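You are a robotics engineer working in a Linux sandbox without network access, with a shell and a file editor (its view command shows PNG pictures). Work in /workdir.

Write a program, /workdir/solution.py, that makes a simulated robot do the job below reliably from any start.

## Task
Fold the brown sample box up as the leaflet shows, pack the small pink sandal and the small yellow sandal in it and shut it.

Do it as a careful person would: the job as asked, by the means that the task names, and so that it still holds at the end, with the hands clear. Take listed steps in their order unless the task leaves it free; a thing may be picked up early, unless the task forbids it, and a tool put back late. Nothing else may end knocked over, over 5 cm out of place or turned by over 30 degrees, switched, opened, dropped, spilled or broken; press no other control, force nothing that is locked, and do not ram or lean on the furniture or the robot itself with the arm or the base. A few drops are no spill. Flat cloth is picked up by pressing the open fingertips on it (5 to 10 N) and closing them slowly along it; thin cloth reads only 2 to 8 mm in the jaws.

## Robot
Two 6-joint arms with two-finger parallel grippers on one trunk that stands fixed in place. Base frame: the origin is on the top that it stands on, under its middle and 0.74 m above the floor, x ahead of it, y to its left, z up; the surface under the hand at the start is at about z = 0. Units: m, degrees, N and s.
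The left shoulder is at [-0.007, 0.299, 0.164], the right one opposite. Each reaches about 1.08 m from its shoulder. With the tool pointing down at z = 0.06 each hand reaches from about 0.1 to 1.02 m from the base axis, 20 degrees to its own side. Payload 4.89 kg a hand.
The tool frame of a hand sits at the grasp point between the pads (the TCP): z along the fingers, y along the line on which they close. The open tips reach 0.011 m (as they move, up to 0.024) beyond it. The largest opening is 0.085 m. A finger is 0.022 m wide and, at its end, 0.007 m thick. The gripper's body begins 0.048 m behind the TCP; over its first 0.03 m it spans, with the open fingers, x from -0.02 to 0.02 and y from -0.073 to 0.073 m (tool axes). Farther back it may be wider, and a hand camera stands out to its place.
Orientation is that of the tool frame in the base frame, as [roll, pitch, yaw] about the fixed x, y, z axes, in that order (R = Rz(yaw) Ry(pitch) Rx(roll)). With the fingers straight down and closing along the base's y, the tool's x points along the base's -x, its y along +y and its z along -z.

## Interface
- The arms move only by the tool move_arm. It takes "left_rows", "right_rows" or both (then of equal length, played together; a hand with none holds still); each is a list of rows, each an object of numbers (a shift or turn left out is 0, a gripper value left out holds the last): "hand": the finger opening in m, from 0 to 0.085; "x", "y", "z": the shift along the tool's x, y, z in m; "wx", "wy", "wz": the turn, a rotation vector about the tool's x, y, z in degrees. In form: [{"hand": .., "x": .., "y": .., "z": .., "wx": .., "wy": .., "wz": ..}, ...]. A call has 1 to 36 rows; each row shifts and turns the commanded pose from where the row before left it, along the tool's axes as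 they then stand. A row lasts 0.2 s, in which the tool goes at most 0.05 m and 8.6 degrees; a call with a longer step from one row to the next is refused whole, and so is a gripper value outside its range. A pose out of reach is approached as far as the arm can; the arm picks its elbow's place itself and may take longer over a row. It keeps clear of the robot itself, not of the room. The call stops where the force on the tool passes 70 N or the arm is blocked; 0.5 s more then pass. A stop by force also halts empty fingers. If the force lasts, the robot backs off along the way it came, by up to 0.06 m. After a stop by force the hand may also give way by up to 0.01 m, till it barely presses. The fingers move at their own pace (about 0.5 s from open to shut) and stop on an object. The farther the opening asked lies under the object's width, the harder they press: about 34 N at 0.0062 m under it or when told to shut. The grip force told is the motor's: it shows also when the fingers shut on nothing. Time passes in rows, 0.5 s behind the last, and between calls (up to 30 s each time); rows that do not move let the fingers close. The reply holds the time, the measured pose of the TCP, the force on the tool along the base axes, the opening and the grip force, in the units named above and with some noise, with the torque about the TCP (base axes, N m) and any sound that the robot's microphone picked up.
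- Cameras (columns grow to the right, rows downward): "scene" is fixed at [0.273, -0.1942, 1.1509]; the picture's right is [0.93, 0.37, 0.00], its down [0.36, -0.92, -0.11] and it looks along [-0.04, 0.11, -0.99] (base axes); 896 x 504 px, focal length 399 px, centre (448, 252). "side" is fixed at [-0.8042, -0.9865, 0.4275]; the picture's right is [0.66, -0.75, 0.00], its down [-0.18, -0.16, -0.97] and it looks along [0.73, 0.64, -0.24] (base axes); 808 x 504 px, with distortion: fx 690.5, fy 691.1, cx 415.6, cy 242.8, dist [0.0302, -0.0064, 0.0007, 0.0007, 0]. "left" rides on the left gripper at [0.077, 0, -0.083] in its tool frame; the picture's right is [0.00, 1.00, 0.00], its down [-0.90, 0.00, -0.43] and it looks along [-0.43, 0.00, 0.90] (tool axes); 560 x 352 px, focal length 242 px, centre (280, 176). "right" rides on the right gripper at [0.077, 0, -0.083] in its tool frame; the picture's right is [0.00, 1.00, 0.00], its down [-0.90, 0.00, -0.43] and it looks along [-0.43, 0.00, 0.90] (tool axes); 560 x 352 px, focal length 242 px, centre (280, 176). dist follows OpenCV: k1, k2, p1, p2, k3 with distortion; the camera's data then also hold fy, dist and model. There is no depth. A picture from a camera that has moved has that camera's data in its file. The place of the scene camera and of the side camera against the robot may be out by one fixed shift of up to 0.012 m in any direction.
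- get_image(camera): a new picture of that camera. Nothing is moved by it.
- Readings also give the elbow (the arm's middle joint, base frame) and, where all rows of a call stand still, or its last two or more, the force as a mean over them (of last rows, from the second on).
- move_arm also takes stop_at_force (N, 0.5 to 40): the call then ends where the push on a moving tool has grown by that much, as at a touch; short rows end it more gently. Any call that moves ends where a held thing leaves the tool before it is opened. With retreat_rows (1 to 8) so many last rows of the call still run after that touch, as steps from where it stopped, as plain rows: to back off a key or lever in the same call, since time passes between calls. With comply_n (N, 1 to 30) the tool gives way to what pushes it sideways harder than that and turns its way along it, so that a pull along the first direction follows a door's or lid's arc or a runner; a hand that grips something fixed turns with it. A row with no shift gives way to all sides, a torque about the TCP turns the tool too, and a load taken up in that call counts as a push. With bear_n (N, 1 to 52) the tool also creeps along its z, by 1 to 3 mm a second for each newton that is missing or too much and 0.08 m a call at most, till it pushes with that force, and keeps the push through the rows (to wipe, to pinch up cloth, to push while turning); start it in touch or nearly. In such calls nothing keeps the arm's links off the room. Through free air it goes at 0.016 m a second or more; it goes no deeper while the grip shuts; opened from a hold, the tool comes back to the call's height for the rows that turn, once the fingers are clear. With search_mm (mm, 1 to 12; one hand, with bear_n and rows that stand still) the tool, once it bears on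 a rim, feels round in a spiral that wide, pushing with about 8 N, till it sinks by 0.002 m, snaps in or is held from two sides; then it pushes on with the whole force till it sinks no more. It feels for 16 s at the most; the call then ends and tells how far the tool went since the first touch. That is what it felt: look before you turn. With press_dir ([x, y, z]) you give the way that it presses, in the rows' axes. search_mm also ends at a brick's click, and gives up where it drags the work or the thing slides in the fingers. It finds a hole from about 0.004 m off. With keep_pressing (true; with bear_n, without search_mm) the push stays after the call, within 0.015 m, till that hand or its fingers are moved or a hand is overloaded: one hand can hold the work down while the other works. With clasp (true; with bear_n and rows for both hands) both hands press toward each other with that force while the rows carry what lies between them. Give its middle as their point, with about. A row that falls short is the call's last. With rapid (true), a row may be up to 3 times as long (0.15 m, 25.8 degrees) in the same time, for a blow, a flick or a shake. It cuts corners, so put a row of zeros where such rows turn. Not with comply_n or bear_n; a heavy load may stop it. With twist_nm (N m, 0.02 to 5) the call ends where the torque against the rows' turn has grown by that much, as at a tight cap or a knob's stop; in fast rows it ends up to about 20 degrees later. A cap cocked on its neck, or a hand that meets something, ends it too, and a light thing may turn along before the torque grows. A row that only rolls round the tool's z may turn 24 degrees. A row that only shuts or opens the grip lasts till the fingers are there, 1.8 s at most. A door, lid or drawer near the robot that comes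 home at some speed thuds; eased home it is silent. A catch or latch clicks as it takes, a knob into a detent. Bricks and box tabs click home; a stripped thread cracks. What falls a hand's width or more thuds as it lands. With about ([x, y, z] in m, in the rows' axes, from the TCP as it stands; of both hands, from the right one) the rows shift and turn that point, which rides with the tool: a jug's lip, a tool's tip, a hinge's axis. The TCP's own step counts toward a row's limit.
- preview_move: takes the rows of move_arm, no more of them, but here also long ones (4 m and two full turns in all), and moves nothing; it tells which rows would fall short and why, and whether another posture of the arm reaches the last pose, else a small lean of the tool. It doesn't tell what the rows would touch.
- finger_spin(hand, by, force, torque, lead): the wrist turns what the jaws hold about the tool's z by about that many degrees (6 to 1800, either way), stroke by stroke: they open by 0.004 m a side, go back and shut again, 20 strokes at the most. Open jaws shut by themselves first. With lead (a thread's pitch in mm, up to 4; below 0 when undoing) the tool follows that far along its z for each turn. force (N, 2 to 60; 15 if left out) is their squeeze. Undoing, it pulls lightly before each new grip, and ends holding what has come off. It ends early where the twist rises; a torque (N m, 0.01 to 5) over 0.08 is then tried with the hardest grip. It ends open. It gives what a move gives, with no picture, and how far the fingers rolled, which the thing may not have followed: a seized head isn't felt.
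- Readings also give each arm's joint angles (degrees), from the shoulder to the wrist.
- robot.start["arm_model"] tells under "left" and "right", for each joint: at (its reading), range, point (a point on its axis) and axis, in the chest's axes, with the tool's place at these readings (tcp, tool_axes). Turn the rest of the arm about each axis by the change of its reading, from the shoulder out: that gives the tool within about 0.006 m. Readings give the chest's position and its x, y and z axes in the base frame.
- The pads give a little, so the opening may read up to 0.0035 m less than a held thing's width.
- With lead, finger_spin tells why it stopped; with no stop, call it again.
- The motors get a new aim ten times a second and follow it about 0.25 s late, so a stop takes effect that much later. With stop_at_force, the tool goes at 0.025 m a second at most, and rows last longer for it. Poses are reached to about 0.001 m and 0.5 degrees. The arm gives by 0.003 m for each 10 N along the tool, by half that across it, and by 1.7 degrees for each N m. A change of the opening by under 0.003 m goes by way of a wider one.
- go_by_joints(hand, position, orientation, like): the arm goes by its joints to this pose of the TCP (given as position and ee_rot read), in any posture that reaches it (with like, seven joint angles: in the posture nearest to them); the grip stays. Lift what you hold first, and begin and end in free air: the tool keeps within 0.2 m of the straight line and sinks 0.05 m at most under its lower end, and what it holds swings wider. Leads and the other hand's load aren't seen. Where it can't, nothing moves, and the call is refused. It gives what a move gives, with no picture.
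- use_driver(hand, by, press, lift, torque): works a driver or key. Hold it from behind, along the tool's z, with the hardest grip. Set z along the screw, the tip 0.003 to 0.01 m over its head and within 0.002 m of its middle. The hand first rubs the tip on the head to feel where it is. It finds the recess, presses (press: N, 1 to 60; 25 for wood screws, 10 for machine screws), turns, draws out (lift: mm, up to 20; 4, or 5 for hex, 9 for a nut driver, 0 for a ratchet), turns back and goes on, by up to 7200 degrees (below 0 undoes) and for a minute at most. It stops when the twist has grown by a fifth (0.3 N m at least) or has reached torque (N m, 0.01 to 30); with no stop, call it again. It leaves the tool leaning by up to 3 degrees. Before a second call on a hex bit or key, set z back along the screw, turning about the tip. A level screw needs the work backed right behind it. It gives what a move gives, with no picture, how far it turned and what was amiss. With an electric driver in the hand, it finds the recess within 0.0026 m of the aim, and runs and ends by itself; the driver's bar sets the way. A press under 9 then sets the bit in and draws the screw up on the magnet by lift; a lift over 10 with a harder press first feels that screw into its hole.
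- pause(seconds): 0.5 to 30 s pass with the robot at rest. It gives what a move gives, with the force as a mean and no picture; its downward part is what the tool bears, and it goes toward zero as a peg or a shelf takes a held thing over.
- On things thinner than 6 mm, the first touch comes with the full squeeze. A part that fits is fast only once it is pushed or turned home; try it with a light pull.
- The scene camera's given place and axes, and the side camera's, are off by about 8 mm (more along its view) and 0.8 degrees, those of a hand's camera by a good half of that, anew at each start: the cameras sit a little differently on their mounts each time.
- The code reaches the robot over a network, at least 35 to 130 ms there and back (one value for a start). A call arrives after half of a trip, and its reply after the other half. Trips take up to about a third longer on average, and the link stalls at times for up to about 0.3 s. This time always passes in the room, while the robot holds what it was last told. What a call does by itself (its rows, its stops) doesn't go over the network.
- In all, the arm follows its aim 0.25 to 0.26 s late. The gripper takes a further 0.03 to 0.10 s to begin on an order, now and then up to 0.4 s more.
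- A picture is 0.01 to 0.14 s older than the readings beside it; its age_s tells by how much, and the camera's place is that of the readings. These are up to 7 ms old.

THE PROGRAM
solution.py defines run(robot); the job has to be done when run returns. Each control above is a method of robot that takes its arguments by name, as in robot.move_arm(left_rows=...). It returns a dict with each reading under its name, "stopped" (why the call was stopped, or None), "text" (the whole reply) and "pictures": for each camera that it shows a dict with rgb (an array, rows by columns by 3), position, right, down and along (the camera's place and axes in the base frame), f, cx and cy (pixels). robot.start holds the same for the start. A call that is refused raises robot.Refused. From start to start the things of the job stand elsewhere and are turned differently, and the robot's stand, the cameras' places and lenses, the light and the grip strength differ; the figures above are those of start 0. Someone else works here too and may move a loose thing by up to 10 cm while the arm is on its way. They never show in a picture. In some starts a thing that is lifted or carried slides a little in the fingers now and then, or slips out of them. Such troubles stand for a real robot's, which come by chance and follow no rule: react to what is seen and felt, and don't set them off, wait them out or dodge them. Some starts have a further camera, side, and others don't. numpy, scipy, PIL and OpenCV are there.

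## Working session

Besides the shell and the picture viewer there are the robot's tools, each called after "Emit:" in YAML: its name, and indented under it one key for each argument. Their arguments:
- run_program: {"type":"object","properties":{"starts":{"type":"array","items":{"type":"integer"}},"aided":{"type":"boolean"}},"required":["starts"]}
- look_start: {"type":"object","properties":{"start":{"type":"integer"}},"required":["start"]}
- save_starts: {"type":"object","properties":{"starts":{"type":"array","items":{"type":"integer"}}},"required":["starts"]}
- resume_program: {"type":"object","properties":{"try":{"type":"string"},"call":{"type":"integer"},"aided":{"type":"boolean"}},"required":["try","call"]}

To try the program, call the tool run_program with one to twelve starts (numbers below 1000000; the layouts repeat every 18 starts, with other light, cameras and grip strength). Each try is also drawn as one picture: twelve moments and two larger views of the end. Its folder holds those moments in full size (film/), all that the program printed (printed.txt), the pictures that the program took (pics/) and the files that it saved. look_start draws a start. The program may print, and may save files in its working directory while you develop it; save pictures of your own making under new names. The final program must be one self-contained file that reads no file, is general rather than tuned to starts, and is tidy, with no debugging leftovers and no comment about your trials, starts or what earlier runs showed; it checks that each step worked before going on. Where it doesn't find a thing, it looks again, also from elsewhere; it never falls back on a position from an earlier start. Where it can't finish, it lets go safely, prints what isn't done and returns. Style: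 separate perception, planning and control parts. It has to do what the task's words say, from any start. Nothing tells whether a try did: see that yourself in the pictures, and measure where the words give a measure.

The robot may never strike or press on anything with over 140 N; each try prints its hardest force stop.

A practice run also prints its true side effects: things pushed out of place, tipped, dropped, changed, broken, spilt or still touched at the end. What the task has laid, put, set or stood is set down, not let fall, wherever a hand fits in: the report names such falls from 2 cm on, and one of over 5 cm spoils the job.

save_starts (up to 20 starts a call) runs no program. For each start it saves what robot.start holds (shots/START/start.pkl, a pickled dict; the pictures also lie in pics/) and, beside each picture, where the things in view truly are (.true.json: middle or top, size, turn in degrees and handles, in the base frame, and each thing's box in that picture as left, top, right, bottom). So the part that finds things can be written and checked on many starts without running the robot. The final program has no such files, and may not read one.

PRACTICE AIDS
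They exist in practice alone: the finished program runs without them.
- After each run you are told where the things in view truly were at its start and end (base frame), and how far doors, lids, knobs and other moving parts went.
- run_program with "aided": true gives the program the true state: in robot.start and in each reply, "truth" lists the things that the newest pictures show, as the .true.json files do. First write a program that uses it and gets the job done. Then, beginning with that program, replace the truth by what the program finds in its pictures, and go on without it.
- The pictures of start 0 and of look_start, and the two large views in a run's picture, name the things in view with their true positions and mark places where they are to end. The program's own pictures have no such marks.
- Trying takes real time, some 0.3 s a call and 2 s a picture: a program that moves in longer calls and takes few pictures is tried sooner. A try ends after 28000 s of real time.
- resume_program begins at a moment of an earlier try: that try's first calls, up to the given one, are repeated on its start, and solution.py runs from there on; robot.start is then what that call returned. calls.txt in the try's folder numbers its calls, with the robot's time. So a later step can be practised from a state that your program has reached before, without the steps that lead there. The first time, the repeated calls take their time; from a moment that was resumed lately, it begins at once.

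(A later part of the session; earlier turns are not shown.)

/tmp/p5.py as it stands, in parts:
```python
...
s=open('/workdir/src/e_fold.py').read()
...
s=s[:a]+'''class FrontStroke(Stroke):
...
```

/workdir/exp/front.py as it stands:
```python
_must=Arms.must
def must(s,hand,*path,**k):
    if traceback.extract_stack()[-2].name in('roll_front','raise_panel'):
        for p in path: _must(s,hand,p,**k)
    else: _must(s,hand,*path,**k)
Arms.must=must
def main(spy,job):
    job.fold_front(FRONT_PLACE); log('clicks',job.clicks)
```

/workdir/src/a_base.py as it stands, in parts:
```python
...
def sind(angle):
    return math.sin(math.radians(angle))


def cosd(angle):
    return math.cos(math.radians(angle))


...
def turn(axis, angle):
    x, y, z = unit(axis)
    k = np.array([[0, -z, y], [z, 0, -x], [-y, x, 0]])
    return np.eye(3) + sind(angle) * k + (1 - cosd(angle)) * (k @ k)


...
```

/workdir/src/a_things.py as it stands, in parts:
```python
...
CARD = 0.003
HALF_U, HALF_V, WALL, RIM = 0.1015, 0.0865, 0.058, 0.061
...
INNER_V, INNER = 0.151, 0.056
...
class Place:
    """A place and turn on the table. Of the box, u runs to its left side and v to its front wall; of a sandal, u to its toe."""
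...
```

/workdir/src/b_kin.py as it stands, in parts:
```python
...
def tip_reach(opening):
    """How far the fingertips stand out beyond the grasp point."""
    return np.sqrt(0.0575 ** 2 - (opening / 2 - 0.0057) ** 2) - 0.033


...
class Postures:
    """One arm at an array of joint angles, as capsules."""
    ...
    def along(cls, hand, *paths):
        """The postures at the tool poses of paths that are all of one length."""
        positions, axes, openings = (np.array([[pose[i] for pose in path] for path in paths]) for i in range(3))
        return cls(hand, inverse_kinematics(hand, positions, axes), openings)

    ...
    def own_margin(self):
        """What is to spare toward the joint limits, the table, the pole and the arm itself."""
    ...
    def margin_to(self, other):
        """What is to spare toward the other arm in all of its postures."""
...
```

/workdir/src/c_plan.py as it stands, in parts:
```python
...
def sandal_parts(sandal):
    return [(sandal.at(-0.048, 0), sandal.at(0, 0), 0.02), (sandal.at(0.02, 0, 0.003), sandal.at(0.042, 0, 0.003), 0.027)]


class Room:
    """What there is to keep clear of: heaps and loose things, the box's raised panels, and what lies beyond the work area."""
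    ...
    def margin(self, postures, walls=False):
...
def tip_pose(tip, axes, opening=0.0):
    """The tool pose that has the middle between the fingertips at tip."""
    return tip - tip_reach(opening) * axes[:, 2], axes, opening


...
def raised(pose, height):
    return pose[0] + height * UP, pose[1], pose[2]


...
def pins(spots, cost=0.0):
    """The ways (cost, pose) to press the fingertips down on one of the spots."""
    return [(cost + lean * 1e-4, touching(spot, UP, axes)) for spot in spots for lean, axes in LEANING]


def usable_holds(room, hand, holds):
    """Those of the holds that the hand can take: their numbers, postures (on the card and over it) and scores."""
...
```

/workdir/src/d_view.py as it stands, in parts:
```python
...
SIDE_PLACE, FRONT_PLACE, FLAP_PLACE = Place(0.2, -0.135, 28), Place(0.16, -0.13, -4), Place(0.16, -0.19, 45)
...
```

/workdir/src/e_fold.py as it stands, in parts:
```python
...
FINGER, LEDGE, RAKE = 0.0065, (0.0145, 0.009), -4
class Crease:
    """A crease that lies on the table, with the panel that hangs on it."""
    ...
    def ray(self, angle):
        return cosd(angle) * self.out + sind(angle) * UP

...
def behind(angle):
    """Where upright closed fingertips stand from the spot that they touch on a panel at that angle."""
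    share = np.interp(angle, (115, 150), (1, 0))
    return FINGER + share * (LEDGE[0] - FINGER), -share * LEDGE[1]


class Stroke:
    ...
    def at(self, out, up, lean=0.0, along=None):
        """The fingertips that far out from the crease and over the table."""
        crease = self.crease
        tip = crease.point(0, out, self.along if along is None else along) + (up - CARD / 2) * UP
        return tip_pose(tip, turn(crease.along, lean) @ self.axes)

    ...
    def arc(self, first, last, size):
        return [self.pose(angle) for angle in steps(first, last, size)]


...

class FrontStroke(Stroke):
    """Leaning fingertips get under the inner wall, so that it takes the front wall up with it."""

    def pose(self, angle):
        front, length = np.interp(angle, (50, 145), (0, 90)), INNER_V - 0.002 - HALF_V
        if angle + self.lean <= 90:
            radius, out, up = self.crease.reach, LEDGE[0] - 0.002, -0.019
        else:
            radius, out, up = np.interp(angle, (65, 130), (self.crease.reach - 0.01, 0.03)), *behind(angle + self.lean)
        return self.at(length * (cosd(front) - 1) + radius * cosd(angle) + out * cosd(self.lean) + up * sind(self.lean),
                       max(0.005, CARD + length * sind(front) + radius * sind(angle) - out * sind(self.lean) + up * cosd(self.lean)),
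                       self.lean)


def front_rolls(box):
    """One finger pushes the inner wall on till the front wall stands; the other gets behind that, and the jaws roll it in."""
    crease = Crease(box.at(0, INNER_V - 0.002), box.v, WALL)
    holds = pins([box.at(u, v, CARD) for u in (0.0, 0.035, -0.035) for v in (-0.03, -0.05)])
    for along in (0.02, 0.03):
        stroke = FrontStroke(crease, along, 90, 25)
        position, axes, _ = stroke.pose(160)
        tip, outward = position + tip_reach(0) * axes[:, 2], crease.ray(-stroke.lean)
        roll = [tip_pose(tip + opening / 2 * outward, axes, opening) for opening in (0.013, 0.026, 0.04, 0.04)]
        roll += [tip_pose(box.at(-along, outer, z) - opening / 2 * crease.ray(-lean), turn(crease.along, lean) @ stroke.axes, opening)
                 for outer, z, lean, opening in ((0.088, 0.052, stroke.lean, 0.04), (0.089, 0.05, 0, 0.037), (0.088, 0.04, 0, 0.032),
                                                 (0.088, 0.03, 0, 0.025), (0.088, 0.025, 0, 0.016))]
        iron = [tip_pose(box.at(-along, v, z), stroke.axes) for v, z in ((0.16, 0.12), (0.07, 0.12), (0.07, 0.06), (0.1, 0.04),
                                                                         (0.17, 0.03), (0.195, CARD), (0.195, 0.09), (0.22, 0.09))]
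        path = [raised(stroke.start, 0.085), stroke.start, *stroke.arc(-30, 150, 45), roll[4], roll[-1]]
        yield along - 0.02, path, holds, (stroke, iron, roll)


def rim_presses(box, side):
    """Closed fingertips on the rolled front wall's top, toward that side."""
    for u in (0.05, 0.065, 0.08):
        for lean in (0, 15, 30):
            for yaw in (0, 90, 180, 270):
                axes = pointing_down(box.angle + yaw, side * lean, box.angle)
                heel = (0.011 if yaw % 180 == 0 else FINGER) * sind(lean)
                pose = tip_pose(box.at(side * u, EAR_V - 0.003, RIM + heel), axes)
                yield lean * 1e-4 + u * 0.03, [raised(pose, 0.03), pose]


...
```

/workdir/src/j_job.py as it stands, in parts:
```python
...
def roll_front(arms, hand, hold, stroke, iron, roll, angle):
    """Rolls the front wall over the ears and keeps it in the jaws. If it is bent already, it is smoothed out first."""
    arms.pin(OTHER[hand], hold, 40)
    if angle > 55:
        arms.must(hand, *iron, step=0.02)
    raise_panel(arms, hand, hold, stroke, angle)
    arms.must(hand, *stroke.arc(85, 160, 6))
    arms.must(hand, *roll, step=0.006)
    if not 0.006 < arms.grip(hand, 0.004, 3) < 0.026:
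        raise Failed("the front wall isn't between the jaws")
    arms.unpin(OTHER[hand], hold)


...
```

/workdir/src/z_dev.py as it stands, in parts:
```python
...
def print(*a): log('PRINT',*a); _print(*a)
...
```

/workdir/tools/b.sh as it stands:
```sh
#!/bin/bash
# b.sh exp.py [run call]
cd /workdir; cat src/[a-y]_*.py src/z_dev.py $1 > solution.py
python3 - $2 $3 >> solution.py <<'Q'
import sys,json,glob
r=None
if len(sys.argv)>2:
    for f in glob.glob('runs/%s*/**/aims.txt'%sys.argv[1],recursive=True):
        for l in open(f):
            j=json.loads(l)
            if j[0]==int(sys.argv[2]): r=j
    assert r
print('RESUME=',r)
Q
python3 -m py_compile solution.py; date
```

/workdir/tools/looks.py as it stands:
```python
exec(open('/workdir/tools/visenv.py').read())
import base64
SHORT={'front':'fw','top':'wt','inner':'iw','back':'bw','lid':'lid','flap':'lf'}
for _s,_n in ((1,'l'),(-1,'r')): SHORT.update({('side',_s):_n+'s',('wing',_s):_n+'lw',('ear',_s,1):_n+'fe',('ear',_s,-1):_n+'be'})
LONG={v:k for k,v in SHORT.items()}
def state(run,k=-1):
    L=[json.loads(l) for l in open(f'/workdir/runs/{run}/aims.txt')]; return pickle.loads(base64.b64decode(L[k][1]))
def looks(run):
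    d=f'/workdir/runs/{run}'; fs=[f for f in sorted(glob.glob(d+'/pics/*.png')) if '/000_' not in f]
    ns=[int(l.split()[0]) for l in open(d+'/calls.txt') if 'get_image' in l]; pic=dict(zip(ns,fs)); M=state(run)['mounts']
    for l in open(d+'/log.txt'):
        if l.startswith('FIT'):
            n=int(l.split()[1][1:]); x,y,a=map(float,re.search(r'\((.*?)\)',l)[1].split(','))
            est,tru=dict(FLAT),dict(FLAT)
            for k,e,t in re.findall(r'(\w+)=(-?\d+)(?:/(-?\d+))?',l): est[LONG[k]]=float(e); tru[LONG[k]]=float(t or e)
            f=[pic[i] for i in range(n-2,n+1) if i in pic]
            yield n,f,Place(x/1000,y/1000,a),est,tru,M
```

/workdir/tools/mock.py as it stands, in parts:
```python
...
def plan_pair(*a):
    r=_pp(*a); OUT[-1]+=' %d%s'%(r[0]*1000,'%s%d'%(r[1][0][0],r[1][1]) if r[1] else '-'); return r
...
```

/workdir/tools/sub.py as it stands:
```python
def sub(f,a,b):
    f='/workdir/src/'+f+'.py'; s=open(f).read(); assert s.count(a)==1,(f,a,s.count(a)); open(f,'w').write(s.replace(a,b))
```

```bash
cd /workdir; cat src/z_dev.py; grep STEP runs/075_start29/log.txt; cat > /tmp/f1.py <<'E'
exec(open('/workdir/tools/looks.py').read())
L=[json.loads(l) for l in open(f'/workdir/runs/075_start29/aims.txt')]
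k=[i for i,l in enumerate(L) if l[0]==193][0]
st=state('075_start29',k); 
room=Room(st['heaps'],[p for s in st['sandals'].values() for p in sandal_parts(s[0] if isinstance(s,tuple) else s)])
box=FRONT_PLACE
for cost,path,holds,det in front_rolls(box):
    P=Postures.along('left',path)
    print(np.round(room.margin(P)*1000), np.round(P.own_margin()*1000)); print(np.round(P.q[0]))
print(plan_pair(room,front_rolls(box),('left',)))
E
python3 /tmp/f1.py
```

```text
import time, pickle, json, sys, base64, traceback
np.set_printoptions(suppress=True,linewidth=200)
_AIM=open('aims.txt','w'); _LOG=open('log.txt','w')
def log(*a): _print(*a,file=_LOG,flush=True)
_print=print; _T0=time.time(); LIMIT=2400
def print(*a): log('PRINT',*a); _print(*a)
SHORT={'front':'fw','top':'wt','inner':'iw','back':'bw','lid':'lid','flap':'lf'}
for _s,_n in ((1,'l'),(-1,'r')): SHORT.update({('side',_s):_n+'s',('wing',_s):_n+'lw',('ear',_s,1):_n+'fe',('ear',_s,-1):_n+'be'})
class Spy:
    def __init__(s,robot):
        s.job=None; s.r=robot; s.start=robot.start; s.n=0; s.T={}; s.take(robot.start); s.Refused=robot.Refused; s.t=0; s.last=''
    def mark(s):
        j=s.job; d={k:v for k,v in vars(j).items() if k not in('robot','arms') and not callable(v)}
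        P=lambda p:p and (*map(float,p.origin[:2]),float(p.angle))
        d['box']=P(j.box); d['sandals']={c:P(p) for c,p in j.sandals.items()}; d['aim']=j.arms.aim; d['packed']={c:P(p) for c,p in j.packed.items()}
        _print(json.dumps([s.n,base64.b64encode(pickle.dumps(d)).decode()]),file=_AIM,flush=True)
    def take(s,rep):
        if 'truth' in rep: s.T.update({t['name'].replace('brown sample box','').strip() or 'box':t for t in rep['truth']})
        s.t=rep.get('time',getattr(s,'t',0))
    def __getattr__(s,k):
        def f(**kw):
            if time.time()-_T0>LIMIT: raise TimeoutError('WATCHDOG')
            t0=time.time(); rep=getattr(s.r,k)(**kw); t0=time.time()-t0
            if k!='preview_move': s.n+=1
            s.take(rep)
            if k=='move_arm':
                who=[fr for fr in traceback.extract_stack() if fr.name not in('f','send','move','must','grip','settle','push','bear_down')][-1]
                nt=[l[:170] for l in rep['text'].split('\n') if l and not re.match(r'(time|left_|right_|chest|left joints|right joints)',l) and 'stops so far' not in l]
                h=[h for h in HANDS if h+'_rows' in kw][0]; B=s.job.box or Place(0,0,0); A=angles(s); old=set(s.last.split()); s.last=A; x=s.T.get('box')
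                log(' #%d'%s.n,who.name,h[0],len(kw[h+'_rows']),(B.local(np.array(rep[h+'_position']))*1000).round().astype(int),'F',(np.array(rep[h+'_contact_force'])@B.axes).round(1 if who.name=='raise_panel' else 0).astype(float if who.name=='raise_panel' else int),'w%.1f'%(rep[h+'_gripper_width']*1000),
                    x and (B.local(np.array(x['centre']))[:2]*1000).round().astype(int),x and round(wrap(x['yaw']+180-B.angle)),x and x['tilt'] or '',' '.join(a for a in A.split() if a not in old),'SLOW%.0f'%t0 if t0>6+len(kw[h+'_rows']) else '',*nt)
            return rep
        return f
def true_angles(spy): return {(''.join(w[0] for w in k.split()) if ' ' in k else k):v['now'] for k,v in spy.T.items() if 'now' in v}
def angles(spy): return ' '.join('%s=%.0f'%(k,v) for k,v in sorted(true_angles(spy).items()) if abs(v)>0.7)+''.join(' shirt=%.0f,%.0f'%tuple(2*round(500*x) for x in t['centre'][:2]) for k,t in spy.T.items() if k=='grey t-shirt')
def true_box(spy):
    T=spy.T; b=T['box']; az=b['yaw']+180; B=Place(*b['centre'][:2],az); d=[]
    for k,t in T.items():
        if k in('lid flap','inner wall','lid') and 'pivot' in t and t['pivot'][2]<0.006:
            l=B.local(np.array(t['pivot'])); d.append((l[1],l[0]))
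    if d:
        d=np.array(d); az-=math.degrees((d[:,0]*d[:,1]).sum()/(d[:,0]**2).sum())
    return Place(*b['centre'][:2],az)
def true_sandal(spy,c):
    t=spy.T.get('small %s sandal'%c); return t and Place(*t['centre'][:2],t['yaw'])
fmt=lambda p:p and '(%.0f,%.0f,%.1f)'%(*p.origin[:2]*1000,p.angle)
dif=lambda a,b:a and b and '[%.1f %.1f %.1f]'%(*b.local(a.origin)[:2]*1000,wrap(a.angle-b.angle))
def begin(robot):
    spy=Spy(robot); job=spy.job=Job(spy); G=globals()
    if RESUME:
        spy.n=RESUME[0]; d=pickle.loads(base64.b64decode(RESUME[1])); job.arms.aim=d.pop('aim'); vars(job).update(d)
        job.box=job.box and Place(*job.box); job.sandals={c:Place(*p) for c,p in job.sandals.items()}; job.packed={c:Place(*job.packed[c]) if isinstance(job.packed,dict) else Place(*job.box.local(job.sandals[c].origin)[:2],job.sandals.pop(c).angle-job.box.angle) for c in job.packed}
    def wrapf(name,after):
        old=G[name]
        def new(*a,**k):
            t=time.time(); r=old(*a,**k); after(r,time.time()-t,*a); return r
        G[name]=new
    def seen(f,t,*a):
        A=true_angles(spy)
        log('FIT #%d t%.0f'%(spy.n,spy.t),fmt(f.box),'box' in spy.T and dif(f.box,true_box(spy)),f.agreed,f.denied,(f.spread[:3]*(1000,1000,1)).round(1),'' if f.sound else 'UNSOUND',
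            ' '.join('%s=%.0f/%.0f'%(SHORT[c],v,A.get(SHORT[c],999)) for c,v in f.angles.items() if abs(v)>2 or abs(A.get(SHORT[c],0))>2).replace('/999',''),'%.1fs'%t)
    wrapf('track_box',seen)
    wrapf('plan_pair',lambda r,t,*a:log('pair',round(r[0],3),r[1] and (r[1][0],int(r[1][1]),int(r[1][2])),'%.1fs'%t))
    wrapf('plan_transfer',lambda r,t,*a:log('transfer',round(r[0],3),r[1] and (r[1][0],*r[1][1],fmt(r[1][2][1])),'%.1fs'%t))
    wrapf('plan_legs',lambda r,t,*a:(t>2 or r is None) and log('legs',r and [h for h,p in r],'%.1fs'%t))
    def ss(r,t,views,c,low,high):
        T=true_sandal(spy,c)
        if high[0]-low[0]<0.2 or (r and T and not r.near(T,0.012,10)): log('sandal',c,fmt(r),dif(r,T),T and (spy.T['small %s sandal'%c]['centre'][2],spy.T['small %s sandal'%c]['tilt']))
    wrapf('search_sandal',ss)
    old=job.persist
    def persist(what,done,action,*a):
        def act():
            log('STEP',what,'#%d t%.0f'%(spy.n,spy.t),time.strftime('%X'),fmt(job.box),'box' in spy.T and dif(job.box,true_box(spy))); spy.mark(); action()
        old(what,done,act,*a)
    job.persist=persist
    return spy,job
def run(robot):
    spy,job=begin(robot)
    try: main(spy,job)
    except Exception as e: log('EXC',repr(e)[:300],[(f.name,f.lineno) for f in traceback.extract_tb(e.__traceback__)])
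    spy.mark(); log('END #%d t%.0f'%(spy.n,spy.t),time.strftime('%X'),angles(spy))
STEP find the box #0 t0 13:30:23 None None
STEP pull the blank clear #23 t48 13:31:02 (180,-223,13.7) [0.6 0.0 -0.0]
STEP fold the left side up #47 t86 13:31:29 (179,-198,13.4) [-0.0 0.3 0.5]
STEP fold the right side up #74 t144 13:32:12 (179,-199,13.5) [-0.5 -0.0 0.6]
STEP turn an ear in #107 t202 13:33:04 (205,-136,28.5) [-0.0 0.9 20.7]
STEP turn an ear in #125 t239 13:33:31 (206,-136,28.5) [0.1 0.2 0.2]
STEP turn an ear in #144 t284 13:34:00 (204,-136,28.0) [-0.4 0.7 -0.3]
STEP turn an ear in #166 t324 13:34:34 (205,-138,28.1) [0.6 1.0 -0.1]
STEP roll the front wall in #193 t382 13:35:21 (158,-128,-3.7) [0.9 1.4 0.1]
STEP roll the front wall in #219 t431 13:35:57 (159,-127,-3.3) [0.1 0.2 0.7]
STEP roll the front wall in #294 t532 13:37:10 (160,-127,-3.4) [-0.0 -0.7 0.7]
STEP roll the front wall in #375 t640 13:38:22 (163,-125,-3.1) [0.0 -0.4 1.3]
STEP roll the front wall in #460 t748 13:39:38 (166,-125,-2.9) [-0.1 0.8 2.0]Traceback (most recent call last):
  File "/tmp/f1.py", line 5, in <module>
    room=Room(st['heaps'],[p for s in st['sandals'].values() for p in sandal_parts(s[0] if isinstance(s,tuple) else s)])
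                                                                      ~~~~~~~~~~~~^^^^^^^^^^^^^^^^^^^^^^^^^^^^^^^^^^^^
  File "<string>", line 664, in sandal_parts
AttributeError: 'float' object has no attribute 'at'
```

```bash
cd /workdir; cat > /tmp/f1.py <<'E'
exec(open('/workdir/tools/looks.py').read())
L=[json.loads(l) for l in open(f'/workdir/runs/075_start29/aims.txt')]
k=[i for i,l in enumerate(L) if l[0]==193][0]
st=state('075_start29',k); 
room=Room(st['heaps'],[p for s in st['sandals'].values() for p in sandal_parts(Place(*s))])
box=FRONT_PLACE
for cost,path,holds,det in front_rolls(box):
    P=Postures.along('left',path)
    print(np.round(room.margin(P)*1000), np.round(P.own_margin()*1000)); print(np.round(P.q[0]))
    numbers, pressing, hovering, margins = usable_holds(room,'right',holds)
    for i in range(len(path)):
        print(i,np.round(1000*np.minimum(margins,pressing.margin_to(P[0,i:i+1])).max()))
print(plan_pair(room,front_rolls(box),('left',)))
E
python3 /tmp/f1.py; cat runs/078*/log.txt | cut -c1-200 | tail -60
```

```text
[[ 58.  23. -27.  13.  44.  33.  25.  15.]] [[ 58.  41. -27.  13.  44.  33.  25.  15.]]
[[ 53. -13. 136. 121.  93.  49.]
 [ 53.  -1. 143. 140.  93.  49.]
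 [ 34.  -4. 162. 171.  68.  32.]
 [ 39. -10. 156. 162.  70.  38.]
 [ 49.  -7. 146. 157.  73.  48.]
 [ 55.   2. 139. 161.  75.  54.]
 [ 55.   5. 140. 165.  75.  54.]
 [ 63.  12. 125. 137.  90.  59.]]
0 28.0
1 28.0
2 28.0
3 28.0
4 28.0
5 28.0
6 28.0
7 28.0
[[ 58.  22. -31.   9.  37.  23.  20.  11.]] [[ 58.  38. -31.   9.  37.  23.  20.  11.]]
[[ 54. -13. 137. 120.  93.  50.]
 [ 54.  -1. 144. 140.  93.  50.]
 [ 35.  -5. 163. 172.  69.  33.]
 [ 41. -10. 157. 162.  70.  40.]
 [ 50.  -7. 147. 158.  73.  49.]
 [ 57.   2. 139. 161.  75.  55.]
 [ 56.   5. 141. 165.  75.  55.]
 [ 64.  12. 125. 137.  90.  60.]]
0 28.0
1 28.0
2 28.0
3 28.0
4 28.0
5 28.0
6 28.0
7 28.0
(-0.005, None)
pair 0.013 ('left', 0, 342) 0.6s
pair 0.013 ('left', 0, 342) 0.4s
 #220 reach r 7 [ 53 -37 108] F [0 1 0] w0.0 [0 0] 0  fw=13 iw=84 lbe=94 lfe=89 ls=79 rbe=93 rfe=89 rs=79 wt=3 
 #221 reach l 5 [-21 222 115] F [0 0 0] w0.0 [0 0] 0   
FIT #224 t436 (159,-128,-3.3) [-0.1 -0.7 0.2] 186 4 [0.3 0.4 0.1]  fw=11/13 wt=15/3 iw=75/84 ls=78/79 lfe=92/89 lbe=94/94 rs=80/79 rfe=91/89 rbe=88/93 0.3s
 #225 pin r 2 [ 32 -25  34] F [-1  0  0] w0.0 [0 1] 0   
 #226 pin r 3 [ 33 -25  28] F [ 0 -6 23] w0.0 [0 1] 0   
 #227 pin r 2 [ 34 -25  28] F [-8 -7 45] w0.0 [0 1] 0   
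 #228 roll_front l 4 [-22 160 145] F [0 0 0] w0.0 [0 1] 0   
 #229 roll_front l 5 [-20  68 144] F [0 0 0] w0.0 [0 1] 0   
 #230 roll_front l 3 [-19  70  85] F [0 1 0] w0.0 [0 1] 0   
 #231 roll_front l 2 [-19 100  65] F [ 0 -1 -1] w0.0 [0 1] 0   
 #232 roll_front l 4 [-20 171  55] F [-1  0  0] w0.0 [0 1] 0  fw=1 iw=48 wt=-1 
 #233 roll_front l 2 [-21 195  30] F [1 0 1] w0.0 [0 1] 0  iw=6 wt=-3 
 #234 roll_front l 5 [-19 197 117] F [0 0 0] w0.0 [0 1] 0  fw=12 iw=34 
 #235 roll_front l 2 [-19 220 115] F [0 1 0] w0.0 [0 1] 0   
 #236 raise_panel l 6 [-20 220  31] F [0.3 0.2 0.9] w0.0 [0 1] 0  fw=8 iw=39 wt=1 
 #237 raise_panel l 14 [-19 165  64] F [-0.3  0.1 -0.1] w0.0 [0 1] 0  fw=18 iw=66 wt=4 
 #238 roll_front l 2 [-19 163  55] F [1 1 1] w0.0 [0 1] 0  fw=10 iw=79 
 #239 roll_front l 2 [-20 153  66] F [0 0 1] w0.0 [0 1] 0  fw=23 wt=5 
 #240 roll_front l 2 [-19 142  83] F [-1  2  1] w19.6 [0 1] 0  fw=44 iw=78 wt=6 
 #241 roll_front l 2 [-20 126  89] F [0 2 1] w39.7 [0 1] 0  fw=59 iw=82 
 #242 roll_front l 3 [-19 104  86] F [1 2 3] w39.9 [0 1] 0  fw=64 iw=93 wt=7 
 #243 roll_front l 5 [-20  78  85] F [0 2 3] w39.9 [0 1] 0  fw=89 iw=81 wt=6 
 #244 roll_front l 3 [-20  70  82] F [-1  7 20] w32.8 [1 1] 0  fw=91 iw=98 lfe=94 ls=80 rfe=94 rs=80 wt=4 
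 #245 roll_front l 2 [-20  71  80] F [-7  8 34] w33.8 [1 1] 0  iw=101 lfe=93 ls=81 rfe=93 rs=81 wt=5 
 #246 roll_front l 2 [-20  74  71] F [-3 12 40] w28.7 [1 1] 0  fw=90 iw=112 lfe=91 ls=83 rfe=91 rs=83 wt=15 
 #247 roll_front l 2 [-20  76  68] F [-3  2 44] w26.9 [1 1] 0  iw=114 lfe=90 ls=84 rfe=90 rs=84 wt=19 
 #248 roll_front l 4 [-20  77  65] F [-3  5 35] w23.5 [1 1] 0  iw=118 ls=85 rs=85 wt=26 
EXC Failed("the front wall isn't between the jaws") [('run', 1985), ('main', 1995), ('fold_front', 1767), ('roll_front', 1481)]
END #248 t471 13:52:09 fw=90 iw=118 lbe=94 lfe=90 ls=85 rbe=93 rfe=90 rs=85 wt=26
```

```bash
cd /workdir; cat > /tmp/s.py <<'E'
exec(open('/workdir/tools/sub.py').read())
sub('e_fold','''        front, length = np.interp(angle, (50, 145), (0, 90)), INNER_V - 0.002 - HALF_V
        if angle + self.lean <= 90:
            radius, out, up = self.crease.reach, LEDGE[0] - 0.002, -0.019
        else:
            radius, out, up = np.interp(angle, (65, 130), (self.crease.reach - 0.01, 0.03)), *behind(angle + self.lean)
        return self.at(length * (cosd(front) - 1) + radius * cosd(angle) + out * cosd(self.lean) + up * sind(self.lean),
                       max(0.005, CARD + length * sind(front) + radius * sind(angle) - out * sind(self.lean) + up * cosd(self.lean)),
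                       self.lean)
''','''        front, length = np.interp(angle, (50, 145), (0, 90)), INNER_V - 0.002 - HALF_V
        lean = self.lean * np.interp(angle, (15, 65), (0, 1))
        if angle + lean <= 90:
            radius, out, up = self.crease.reach, LEDGE[0] - 0.002, -0.019
        else:
            radius, out, up = np.interp(angle, (65, 130), (self.crease.reach - 0.01, 0.03)), *behind(angle + lean)
        return self.at(length * (cosd(front) - 1) + radius * cosd(angle) + out * cosd(lean) + up * sind(lean),
                       max(0.002 + FINGER * sind(lean), CARD + length * sind(front) + radius * sind(angle) - out * sind(lean) + up * cosd(lean)),
                       lean)
''')
E
python3 /tmp/s.py; python3 /tmp/f1.py | grep -v '^[0-9] '; tools/b.sh exp/front.py 075_start29 193
```

```text
[[58. 23. 27. 19. 44. 33. 25. 15.]] [[58. 41. 43. 19. 44. 33. 25. 15.]]
[[ 53. -13. 136. 121.  93.  49.]
 [ 53.  -1. 143. 140.  93.  49.]
 [ 51.  -1. 146. 145.  90.  47.]
 [ 41. -10. 155. 159.  72.  39.]
 [ 49.  -7. 146. 157.  73.  48.]
 [ 55.   2. 139. 161.  75.  54.]
 [ 55.   5. 140. 165.  75.  54.]
 [ 63.  12. 125. 137.  90.  59.]]
[[58. 22. 26. 17. 37. 23. 20. 11.]] [[58. 38. 40. 17. 37. 23. 20. 11.]]
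[[ 54. -13. 137. 120.  93.  50.]
 [ 54.  -1. 144. 140.  93.  50.]
 [ 52.  -2. 146. 145.  90.  48.]
 [ 43. -11. 155. 159.  73.  41.]
 [ 50.  -7. 147. 158.  73.  49.]
 [ 57.   2. 139. 161.  75.  55.]
 [ 56.   5. 141. 165.  75.  55.]
 [ 64.  12. 125. 137.  90.  60.]]
(np.float64(0.015368441806363993), ('left', 0, np.int64(422)))
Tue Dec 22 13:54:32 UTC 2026
```

Emit:
resume_program:
  try: "075_start29"
  call: 193
  aided: true

```text
start 29: the program ran to its end; ended at 439 s after 41 calls; force stops 0; side effects: sample box is still touched; sample box inner is still touched; picture: runs/080_start29/film.png
truly, at the start (base frame, m): brown sample box middle [0.179, -0.223, 0.002], turned -166.0 degrees; small pink sandal middle [0.042, 0.202, 0.015], turned -178.0 degrees; brown sample box inside top [0.18, -0.225, 0.003], turned -166.0 degrees; small yellow sandal middle [0.196, 0.082, 0.015], turned 2.0 degrees; grey t-shirt middle [0.43, -0.019, 0.047]; folded teal t-shirt middle [0.467, -0.724, 0.029], turned -89.0 degrees; brown sample box left front ear middle [0.28, -0.083, 0.002], turned to -0.0 degrees (shut 90.0, open 0.0); folded teal t-shirt middle [0.484, -0.719, 0.009], turned -91.0 degrees; brown sample box left side middle [0.306, -0.192, 0.002], turned to 0.0 degrees (shut 90.0, open 0.0); box leaflet middle [0.596, -0.331, 0.133], turned -88.0 degrees; brown sample box left lid wing middle [0.35, -0.418, 0.002], turned to 0.0 degrees (shut 90.0, open 0.0); brown sample box front wall middle [0.152, -0.111, 0.002], turned to -0.0 degrees (shut 90.0, open 0.0); brown sample box wall top middle [0.144, -0.079, 0.002], turned to -0.0 degrees (shut 90.0, open 0.0); brown sample box inner wall middle [0.137, -0.048, 0.002], turned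 to -0.0 degrees (shut 90.0, open 0.0); bent shank middle [0.257, 0.212, 0.035], turned 0.0 degrees; brown sample box left back ear middle [0.333, -0.302, 0.002], turned to 0.0 degrees (shut 90.0, open 0.0)
truly, at the end (base frame, m): brown sample box middle [0.16, -0.114, 0.001], turned 175.0 degrees; small pink sandal middle [0.042, 0.202, 0.015], turned -178.0 degrees; brown sample box inside top [0.16, -0.116, 0.003], turned 175.0 degrees; small yellow sandal middle [0.163, 0.151, 0.015], turned 180.0 degrees; brown sample box inner wall middle [0.166, -0.046, 0.048], turned to 127.1 degrees (shut 90.0, open 0.0); brown sample box wall top middle [0.168, -0.024, 0.063], turned to 6.2 degrees (shut 90.0, open 0.0); brown sample box front wall middle [0.168, -0.026, 0.031], turned to 86.1 degrees (shut 90.0, open 0.0); brown sample box left back ear middle [0.225, -0.202, 0.031], turned to 93.6 degrees (shut 90.0, open 0.0); brown sample box right front ear middle [0.095, -0.025, 0.031], turned to 89.4 degrees (shut 90.0, open 0.0); brown sample box left side middle [0.261, -0.123, 0.031], turned to 89.8 degrees (shut 90.0, open 0.0); brown sample box back wall middle [0.149, -0.23, 0.002], turned to 0.2 degrees (shut 90.0, open 0.0); brown sample box left front ear middle [0.239, -0.037, 0.031], turned to 89.4 degrees (shut 90.0, open 0.0); brown sample box right side middle [0.059, -0.105, 0.031], turned to 89.8 degrees (shut 90.0, open 0.0); brown sample box right back ear middle [0.081, -0.189, 0.031], turned to 92.9 degrees (shut 90.0, open 0.0); brown sample box lid middle [0.14, -0.34, 0.002], turned to -0.2 degrees (shut 90.0, open 0.0); brown sample box left lid wing middle [0.258, -0.354, 0.002], turned to 0.2 degrees (shut 90.0, open 0.0)
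truly, parts that move: brown sample box left front ear turns from 90 (shut) to 0 (open) degrees: -0 at the start, -0 to 89.4 on the way, 89.4 at the end; brown sample box left side turns from 90 (shut) to 0 (open) degrees: 0 at the start, 0 to 89.8 on the way, 89.8 at the end; brown sample box left lid wing turns from 90 (shut) to 0 (open) degrees: 0 at the start, 0 to 0.2 on the way, 0.2 at the end; brown sample box front wall turns from 90 (shut) to 0 (open) degrees: -0 at the start, -0.1 to 86.7 on the way, 86.1 at the end; brown sample box wall top turns from 90 (shut) to 0 (open) degrees: -0 at the start, -0.3 to 15.9 on the way, 6.2 at the end; brown sample box inner wall turns from 90 (shut) to 0 (open) degrees: -0 at the start, -0 to 127.1 on the way, 127.1 at the end; brown sample box left back ear turns from 90 (shut) to 0 (open) degrees: 0 at the start, 0 to 93.7 on the way, 93.6 at the end; brown sample box right back ear turns from 90 (shut) to 0 (open) degrees: 93.2 at the start, 92.9 to 93.2 on the way, 92.9 at the end
```

```bash
cd /workdir; cat runs/080*/log.txt | cut -c1-200 | tail -48; echo; grep -A22 'STEP roll' runs/075_start28/log.txt | cut -c1-200
```

```text
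pair 0.013 ('left', 0, 280) 0.3s
pair 0.013 ('left', 0, 280) 0.2s
 #194 reach l 9 [-23 221 115] F [-1  0  0] w0.0 [-1 -1] 0  fw=1 lbe=94 lfe=88 ls=87 rbe=93 rfe=89 rs=87 
 #195 reach r 36 [ 85 -54 103] F [-1  0  1] w0.2 [-1 -1] 0   
 #196 reach r 5 [ 55 -28 107] F [0 0 0] w0.2 [-1 -1] 0   
FIT #199 t396 (157,-128,-3.6) [-0.1 1.0 0.1] 228 3 [0.2 0.3 0.1]  ls=88/87 lfe=92/88 lbe=92/94 rs=86/87 rfe=89/89 rbe=92/93 0.2s
 #200 pin r 2 [ 31 -32  33] F [ 0 -1 -1] w0.2 [ 0 -1] 0   
 #201 pin r 3 [ 32 -32  28] F [-8 -6 28] w0.2 [ 0 -1] 0   
 #202 pin r 1 [ 32 -32  28] F [-11  -7  44] w0.2 [ 0 -1] 0   
 #203 prise_edge l 5 [-20 223  31] F [-1  0  0] w0.0 [ 0 -1] 0   
 #204 prise_edge l 3 [-19 216  24] F [-1  4  7] w0.0 [1 0] 0   
 #205 prise_edge l 2 [-19 211  24] F [-2 13 16] w0.0 [1 0] 0   
 #206 prise_edge l 10 [-19 173  76] F [-1  6  8] w0.0 [ 1 -1] 0  iw=56 wt=15 
 #207 raise_panel l 3 [-19 218  71] F [ 0.   0.  -0.3] w0.0 [ 1 -1] 0  iw=25 wt=4 
 #208 raise_panel l 3 [-20 220  28] F [ 0.  -0.6  0.8] w0.0 [1 0] 0   
 #209 raise_panel l 14 [-18 159  87] F [0.4 3.2 0.9] w0.0 [1 0] 0  fw=29 iw=49 wt=14 
 #210 roll_front l 1 [-18 152  90] F [0 3 1] w0.0 [1 0] 0  fw=32 iw=51 wt=15 
 #211 roll_front l 1 [-19 143  95] F [0 3 2] w0.0 [1 0] 0  fw=39 iw=52 
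 #212 roll_front l 1 [-19 135  99] F [0 2 2] w0.0 [1 0] 0  fw=44 
 #213 roll_front l 1 [-19 127 102] F [0 2 3] w0.0 [1 0] 0  fw=50 
 #214 roll_front l 1 [-19 118 105] F [0 2 2] w0.0 [1 0] 0  fw=56 iw=51 
 #215 roll_front l 1 [-19 109 106] F [-3  2  2] w0.0 [1 0] 0  fw=62 
 #216 roll_front l 1 [-19 102 106] F [-1  2  3] w0.0 [1 0] 0  fw=67 iw=52 
 #217 roll_front l 1 [-19  94 105] F [1 2 3] w0.0 [1 0] 0  fw=72 iw=53 
 #218 roll_front l 1 [-18  88 105] F [1 2 2] w0.0 [1 0] 0  fw=77 iw=52 wt=14 
 #219 roll_front l 1 [-18  79 103] F [-2  1  3] w0.0 [1 0] 0  fw=83 iw=51 lfe=89 
 #220 roll_front l 1 [-18  75 101] F [1 1 4] w0.0 [1 0] 1  fw=86 iw=53 wt=15 
 #221 roll_front l 1 [-18  74  99] F [0 0 6] w0.0 [1 0] 1  fw=87 iw=56 
 #222 roll_front l 1 [-18  73  98] F [-1  0  7] w0.0 [1 0] 1  iw=59 wt=16 
 #223 roll_front l 2 [-18  78  94] F [0 0 5] w14.1 [1 0] 1  fw=82 iw=70 
 #224 roll_front l 2 [-18  84  90] F [0 2 4] w27.6 [1 0] 1  fw=74 iw=78 
 #225 roll_front l 2 [-18  91  85] F [1 1 4] w42.3 [1 0] 1  fw=62 iw=90 wt=15 
 #226 roll_front l 1 [-18  91  85] F [2 1 4] w42.3 [1 0] 1   
 #227 roll_front l 3 [-19  77  82] F [2 1 5] w42.3 [2 0] 1  fw=78 iw=86 wt=13 
 #228 roll_front l 4 [-19  67  74] F [ 0 -1  8] w38.0 [2 0] 1  fw=80 iw=105 lfe=88 rs=88 wt=14 
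 #229 roll_front l 2 [-18  67  68] F [-1 -7 12] w35.4 [2 0] 1  fw=82 iw=113 lfe=89 ls=90 rs=90 wt=13 
 #230 roll_front l 2 [-18  66  66] F [ -4 -17  29] w29.1 [2 1] 0  fw=83 iw=119 wt=9 
 #231 roll_front l 2 [-17  66  63] F [  1 -31  27] w20.5 [3 4] 0  fw=85 iw=124 wt=7 
 #232 roll_front l 4 [-16  66  64] F [ 0 -4 10] w14.1 [ 2 10] -1  fw=84 iw=119 wt=10  stopped in row 4 (left hand): the held thing left the tool; the commanded pose is now the measured one
 #233 roll_front r 1 [ 33 -27  28] F [-2  9 40] w0.2 [ 2 13] -1  fw=85 iw=121 
 #234 roll_front l 1 [-16  67  62] F [  3 -38  32] w5.8 [ 2 14] -1  fw=86 iw=127 wt=6 
EXC Failed("the front wall isn't between the jaws") [('run', 1996), ('main', 2006), ('fold_front', 1778), ('roll_front', 1492)]
END #234 t439 13:55:12 fw=86 iw=127 lbe=94 lfe=89 ls=90 rbe=93 rfe=89 rs=90 wt=6

STEP roll the front wall in #182 t344 13:35:04 (161,-131,-4.1) [1.3 0.2 -0.0]
pair 0.016 ('left', 0, 343) 0.5s
pair 0.016 ('left', 0, 343) 0.9s
legs ['left', 'right'] 2.1s
 #183 reach l 8 [-19 223 114] F [ 0  0 -1] w0.0 [-1  0] 0   
 #184 reach r 14 [ 51 -43 106] F [0 1 0] w0.0 [-1  0] 0   
FIT #187 t355 (160,-130,-4.1) [-0.1 1.1 -0.1] 279 4 [0.2 0.3 0.1]  ls=87/85 lfe=92/88 lbe=93/93 rs=88/87 rfe=90/88 rbe=90/93 0.8s
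 #188 pin r 2 [ 31 -29  34] F [-1  0  0] w0.0 [ 0 -1] 0   
 #189 pin r 3 [ 32 -28  28] F [-11  -2  29] w0.0 [0 0] 0   
 #190 pin r 1 [ 32 -28  28] F [-13  -3  44] w0.0 [0 0] 0   
 #191 prise_edge l 5 [-21 220  31] F [0 1 0] w0.0 [0 0] 0   
 #192 prise_edge l 3 [-20 217  24] F [-3  6 11] w0.0 [0 0] 0   
 #193 prise_edge l 2 [-20 211  24] F [1 8 8] w0.0 [0 0] 0   
 #194 prise_edge l 1 [-20 211  24] F [ 1 15 10] w0.0 [ 1 -1] 0   
 #195 prise_edge l 10 [-20 173  74] F [-3  7 10] w0.0 [ 1 -1] 0  iw=55 wt=14 
 #196 raise_panel l 6 [-20 219  30] F [0 0 0] w0.0 [ 1 -1] 0  iw=24 wt=4 
 #197 raise_panel l 11 [-20 166  64] F [0 2 2] w0.0 [ 1 -1] 0  fw=4 iw=68 wt=15 
 #198 roll_front l 15 [-19  52  93] F [1 1 3] w0.0 [ 1 -1] 0  fw=90 iw=74 lfe=90 rfe=90 wt=13 
 #199 roll_front l 19 [-19  77  56] F [ 1 -2 17] w19.6 [ 2 -1] 0  iw=129 ls=87 rs=88 wt=27 
 #200 roll_front l 4 [-19  82  52] F [-1 12  9] w9.6 [ 2 -1] 0  iw=123 ls=88 wt=55 
 #201 unpin r 4 [ 47 -42 106] F [0 0 0] w0.0 [ 1 -4] 0  iw=121 wt=58 
 #202 reach r 33 [ 93  80 115] F [ 1  0 -1] w0.0 [ 1 -4] 0  iw=120 wt=60 
 #203 press_tabs r 1 [92 80 90] F [ 0  0 -1] w0.0 [ 1 -4] 0   
```

```bash
cd /workdir; ls runs/080*/film; sed -n '218,236p' runs/080*/calls.txt | cut -c1-250; cat tools/pic.py
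```

```text
00_383s.png
01_383s.png
02_396s.png
03_396s.png
04_396s.png
05_396s.png
06_417s.png
07_417s.png
08_417s.png
09_417s.png
10_439s.png
11_439s.png
218 419.8 s move_arm
219 420.6 s move_arm
220 421.4 s move_arm
221 422.3 s move_arm
222 423.1 s move_arm
223 424.2 s move_arm
224 425.2 s move_arm
225 426.7 s move_arm
226 427.6 s move_arm
227 429.5 s move_arm
228 430.9 s move_arm
229 432.5 s move_arm
230 433.6 s move_arm
231 435.1 s move_arm
232 437.0 s move_arm
233 437.8 s move_arm
234 438.6 s move_arm
import sys,glob,cv2,numpy as np
d='/workdir/runs/'+sys.argv[1]; fs=[f for f in sorted(glob.glob(d+'/pics/*.png')) if '/000_' not in f]
ns=[int(l.split()[0]) for l in open(d+'/calls.txt') if 'get_image' in l]; pic=dict(zip(ns,fs))
ims=[]
for n in sys.argv[2:]:
    f=pic[int(n)]; print(f); im=cv2.imread(f)
    ims.append(im[76:428,168:728] if im.shape[1]>600 else im)
while len(ims)%2 and len(ims)>1: ims.append(0*ims[0])
cv2.imwrite('/workdir/v/p.png',np.vstack([np.hstack(ims[i:i+2]) for i in range(0,len(ims),2)]))
```

View /workdir/runs/080_start29/film.png

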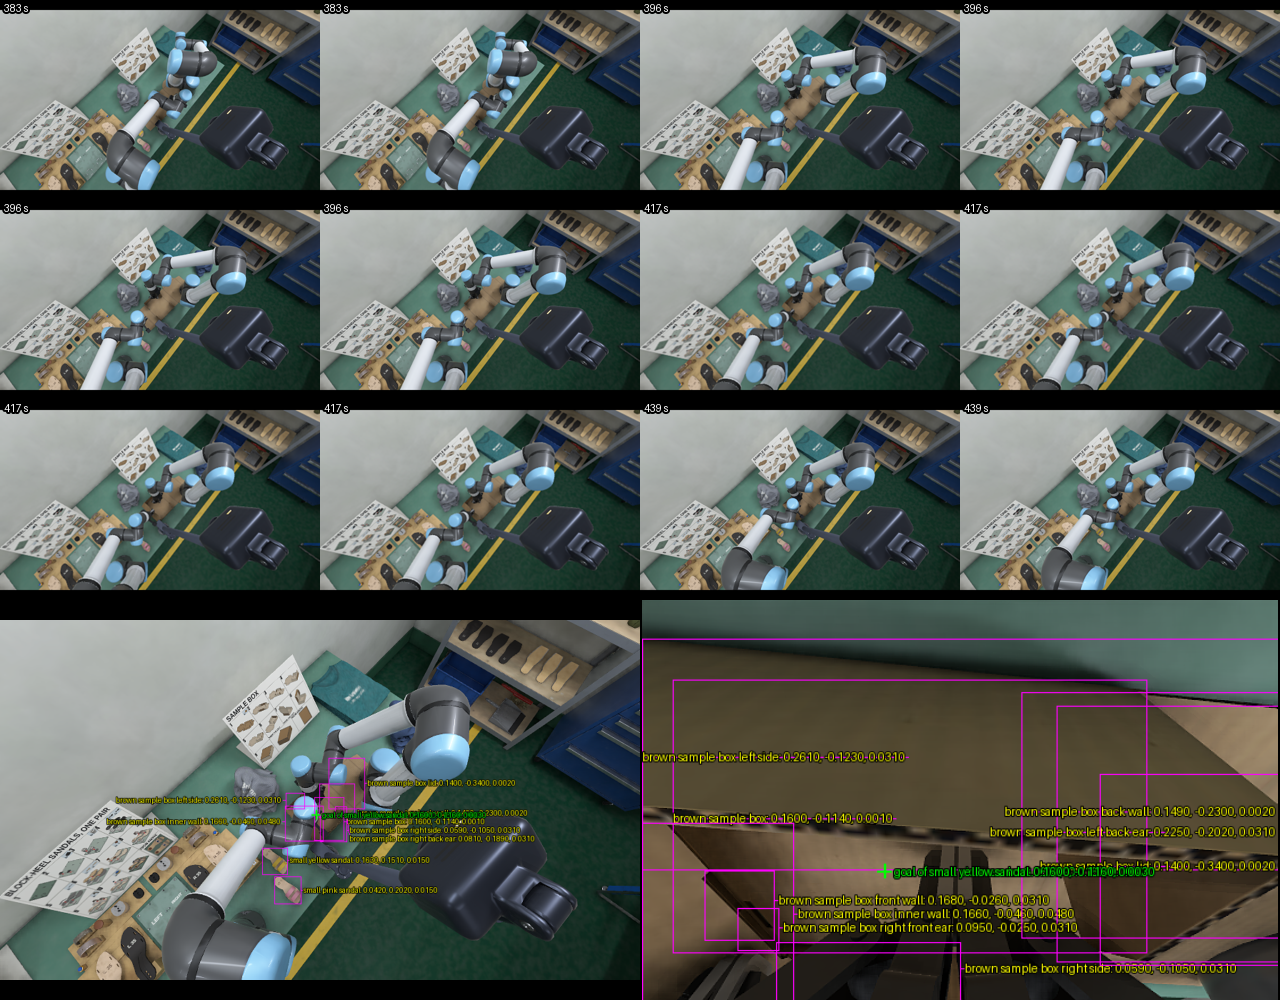

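```bash
cd /workdir; cat > /tmp/s.py <<'E'
exec(open('/workdir/tools/sub.py').read())
s=open('/workdir/src/e_fold.py').read()
a=s.index('class FrontStroke'); b=s.index('def rim_presses')
s=s[:a]+'''class FrontStroke(Stroke):
    """A leaning finger gets under the inner wall, which takes the front wall up with it; the other finger opens out over both."""

    def pose(self, angle):
        front, length = np.interp(angle, (50, 145), (0, 90)), INNER_V - 0.002 - HALF_V
        lean, opening = self.lean * np.interp(angle, (15, 65), (0, 1)), np.interp(angle, (100, 135), (0, 0.048))
        if angle + lean <= 90:
            radius, out, up = self.crease.reach, LEDGE[0] - 0.002, -0.019
        else:
            radius, out, up = np.interp(angle, (65, 130), (self.crease.reach - 0.01, 0.03)), *behind(angle + lean)
        height = CARD + length * sind(front) + radius * sind(angle) - out * sind(lean) + up * cosd(lean)
        position, axes, _ = self.at(length * (cosd(front) - 1) + radius * cosd(angle) + out * cosd(lean) + up * sind(lean),
                                    max(0.002 + FINGER * sind(lean), height), lean)
        return tip_pose(position + tip_reach(0) * axes[:, 2] + opening / 2 * self.crease.ray(-lean), axes, opening)


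def front_rolls(box):
    """The stroke stands the front wall up and gets it between the jaws, which roll it in."""
    crease = Crease(box.at(0, INNER_V - 0.002), box.v, WALL)
    holds = pins([box.at(u, v, CARD) for u in (0.0, 0.035, -0.035) for v in (-0.03, -0.05)])
    for along in (0.02, 0.03):
        stroke = FrontStroke(crease, along, 90, 25)
        roll = [tip_pose(box.at(-along, 0.088, z) - opening / 2 * crease.ray(-lean), turn(crease.along, lean) @ stroke.axes, opening)
                for z, lean, opening in ((0.052, stroke.lean, 0.04), (0.05, 0, 0.036), (0.04, 0, 0.032), (0.03, 0, 0.025), (0.025, 0, 0.016))]
        iron = [tip_pose(box.at(-along, v, z), stroke.axes) for v, z in ((0.16, 0.12), (0.07, 0.12), (0.07, 0.06), (0.1, 0.04),
                                                                         (0.17, 0.03), (0.195, CARD), (0.195, 0.09), (0.22, 0.09))]
        path = [raised(stroke.start, 0.085), stroke.start, *stroke.arc(15, 150, 45), roll[0], roll[-1]]
        yield along - 0.02, path, holds, (stroke, iron, roll)


'''+s[b:]
open('/workdir/src/e_fold.py','w').write(s)
sub('j_job','stroke.arc(85, 160, 6)','stroke.arc(85, 160, 5)')
E
python3 /tmp/s.py; python3 /tmp/f1.py | grep -v '^[0-9] '| tail -1; tools/b.sh exp/front.py 075_start29 193
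```

```text
(np.float64(0.015368441806363993), ('left', 0, np.int64(422)))
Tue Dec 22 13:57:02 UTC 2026
```

Emit:
resume_program:
  try: "075_start29"
  call: 193
  aided: true

```text
start 29: the program ran to its end; ended at 441 s after 37 calls; force stops 0; side effects: sample box is still touched; sample box front is still touched; sample box inner is still touched; picture: runs/081_start29/film.png
truly, at the start (base frame, m): brown sample box middle [0.179, -0.223, 0.002], turned -166.0 degrees; small pink sandal middle [0.042, 0.202, 0.015], turned -178.0 degrees; brown sample box inside top [0.18, -0.225, 0.003], turned -166.0 degrees; small yellow sandal middle [0.196, 0.082, 0.015], turned 2.0 degrees; grey t-shirt middle [0.43, -0.019, 0.047]; folded teal t-shirt middle [0.467, -0.724, 0.029], turned -89.0 degrees; brown sample box left front ear middle [0.28, -0.083, 0.002], turned to -0.0 degrees (shut 90.0, open 0.0); folded teal t-shirt middle [0.484, -0.719, 0.009], turned -91.0 degrees; brown sample box left side middle [0.306, -0.192, 0.002], turned to 0.0 degrees (shut 90.0, open 0.0); box leaflet middle [0.596, -0.331, 0.133], turned -88.0 degrees; brown sample box left lid wing middle [0.35, -0.418, 0.002], turned to 0.0 degrees (shut 90.0, open 0.0); brown sample box front wall middle [0.152, -0.111, 0.002], turned to -0.0 degrees (shut 90.0, open 0.0); brown sample box wall top middle [0.144, -0.079, 0.002], turned to -0.0 degrees (shut 90.0, open 0.0); brown sample box inner wall middle [0.137, -0.048, 0.002], turned to -0.0 degrees (shut 90.0, open 0.0); bent shank middle [0.257, 0.212, 0.035], turned 0.0 degrees; brown sample box left back ear middle [0.333, -0.302, 0.002], turned to 0.0 degrees (shut 90.0, open 0.0)
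truly, at the end (base frame, m): brown sample box middle [0.159, -0.128, 0.001], turned 177.0 degrees; small pink sandal middle [0.042, 0.202, 0.015], turned -178.0 degrees; brown sample box inside top [0.159, -0.13, 0.003], turned 177.0 degrees; small yellow sandal middle [0.163, 0.151, 0.015], turned 180.0 degrees; brown sample box wall top middle [0.164, -0.043, 0.063], turned to 18.1 degrees (shut 90.0, open 0.0); brown sample box inner wall middle [0.163, -0.072, 0.06], turned to 83.5 degrees (shut 90.0, open 0.0); brown sample box front wall middle [0.164, -0.042, 0.031], turned to 90.3 degrees (shut 90.0, open 0.0); brown sample box right front ear middle [0.09, -0.041, 0.033], turned to 90.1 degrees (shut 90.0, open 0.0); brown sample box left back ear middle [0.229, -0.214, 0.033], turned to 93.7 degrees (shut 90.0, open 0.0); brown sample box left side middle [0.263, -0.134, 0.031], turned to 85.6 degrees (shut 90.0, open 0.0); brown sample box back wall middle [0.153, -0.244, 0.002], turned to 0.3 degrees (shut 90.0, open 0.0); brown sample box left front ear middle [0.238, -0.05, 0.033], turned to 90.3 degrees (shut 90.0, open 0.0); brown sample box right side middle [0.056, -0.122, 0.031], turned to 85.8 degrees (shut 90.0, open 0.0); brown sample box right back ear middle [0.08, -0.206, 0.033], turned to 93.2 degrees (shut 90.0, open 0.0); brown sample box lid middle [0.146, -0.354, 0.002], turned to -0.3 degrees (shut 90.0, open 0.0); brown sample box left lid wing middle [0.266, -0.365, 0.002], turned to 0.2 degrees (shut 90.0, open 0.0)
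truly, parts that move: brown sample box left front ear turns from 90 (shut) to 0 (open) degrees: -0 at the start, -0 to 104.5 on the way, 90.3 at the end; brown sample box left side turns from 90 (shut) to 0 (open) degrees: 0 at the start, 0 to 86.8 on the way, 85.6 at the end; brown sample box left lid wing turns from 90 (shut) to 0 (open) degrees: 0 at the start, 0 to 0.2 on the way, 0.2 at the end; brown sample box front wall turns from 90 (shut) to 0 (open) degrees: -0 at the start, -0.1 to 91.1 on the way, 90.3 at the end; brown sample box wall top turns from 90 (shut) to 0 (open) degrees: -0 at the start, -0.3 to 19.5 on the way, 18.1 at the end; brown sample box inner wall turns from 90 (shut) to 0 (open) degrees: -0 at the start, -0 to 83.5 on the way, 83.5 at the end; brown sample box left back ear turns from 90 (shut) to 0 (open) degrees: 0 at the start, 0 to 93.7 on the way, 93.7 at the end; brown sample box right back ear turns from 90 (shut) to 0 (open) degrees: 93.2 at the start, 93.2 to 93.2 on the way, 93.2 at the end
```

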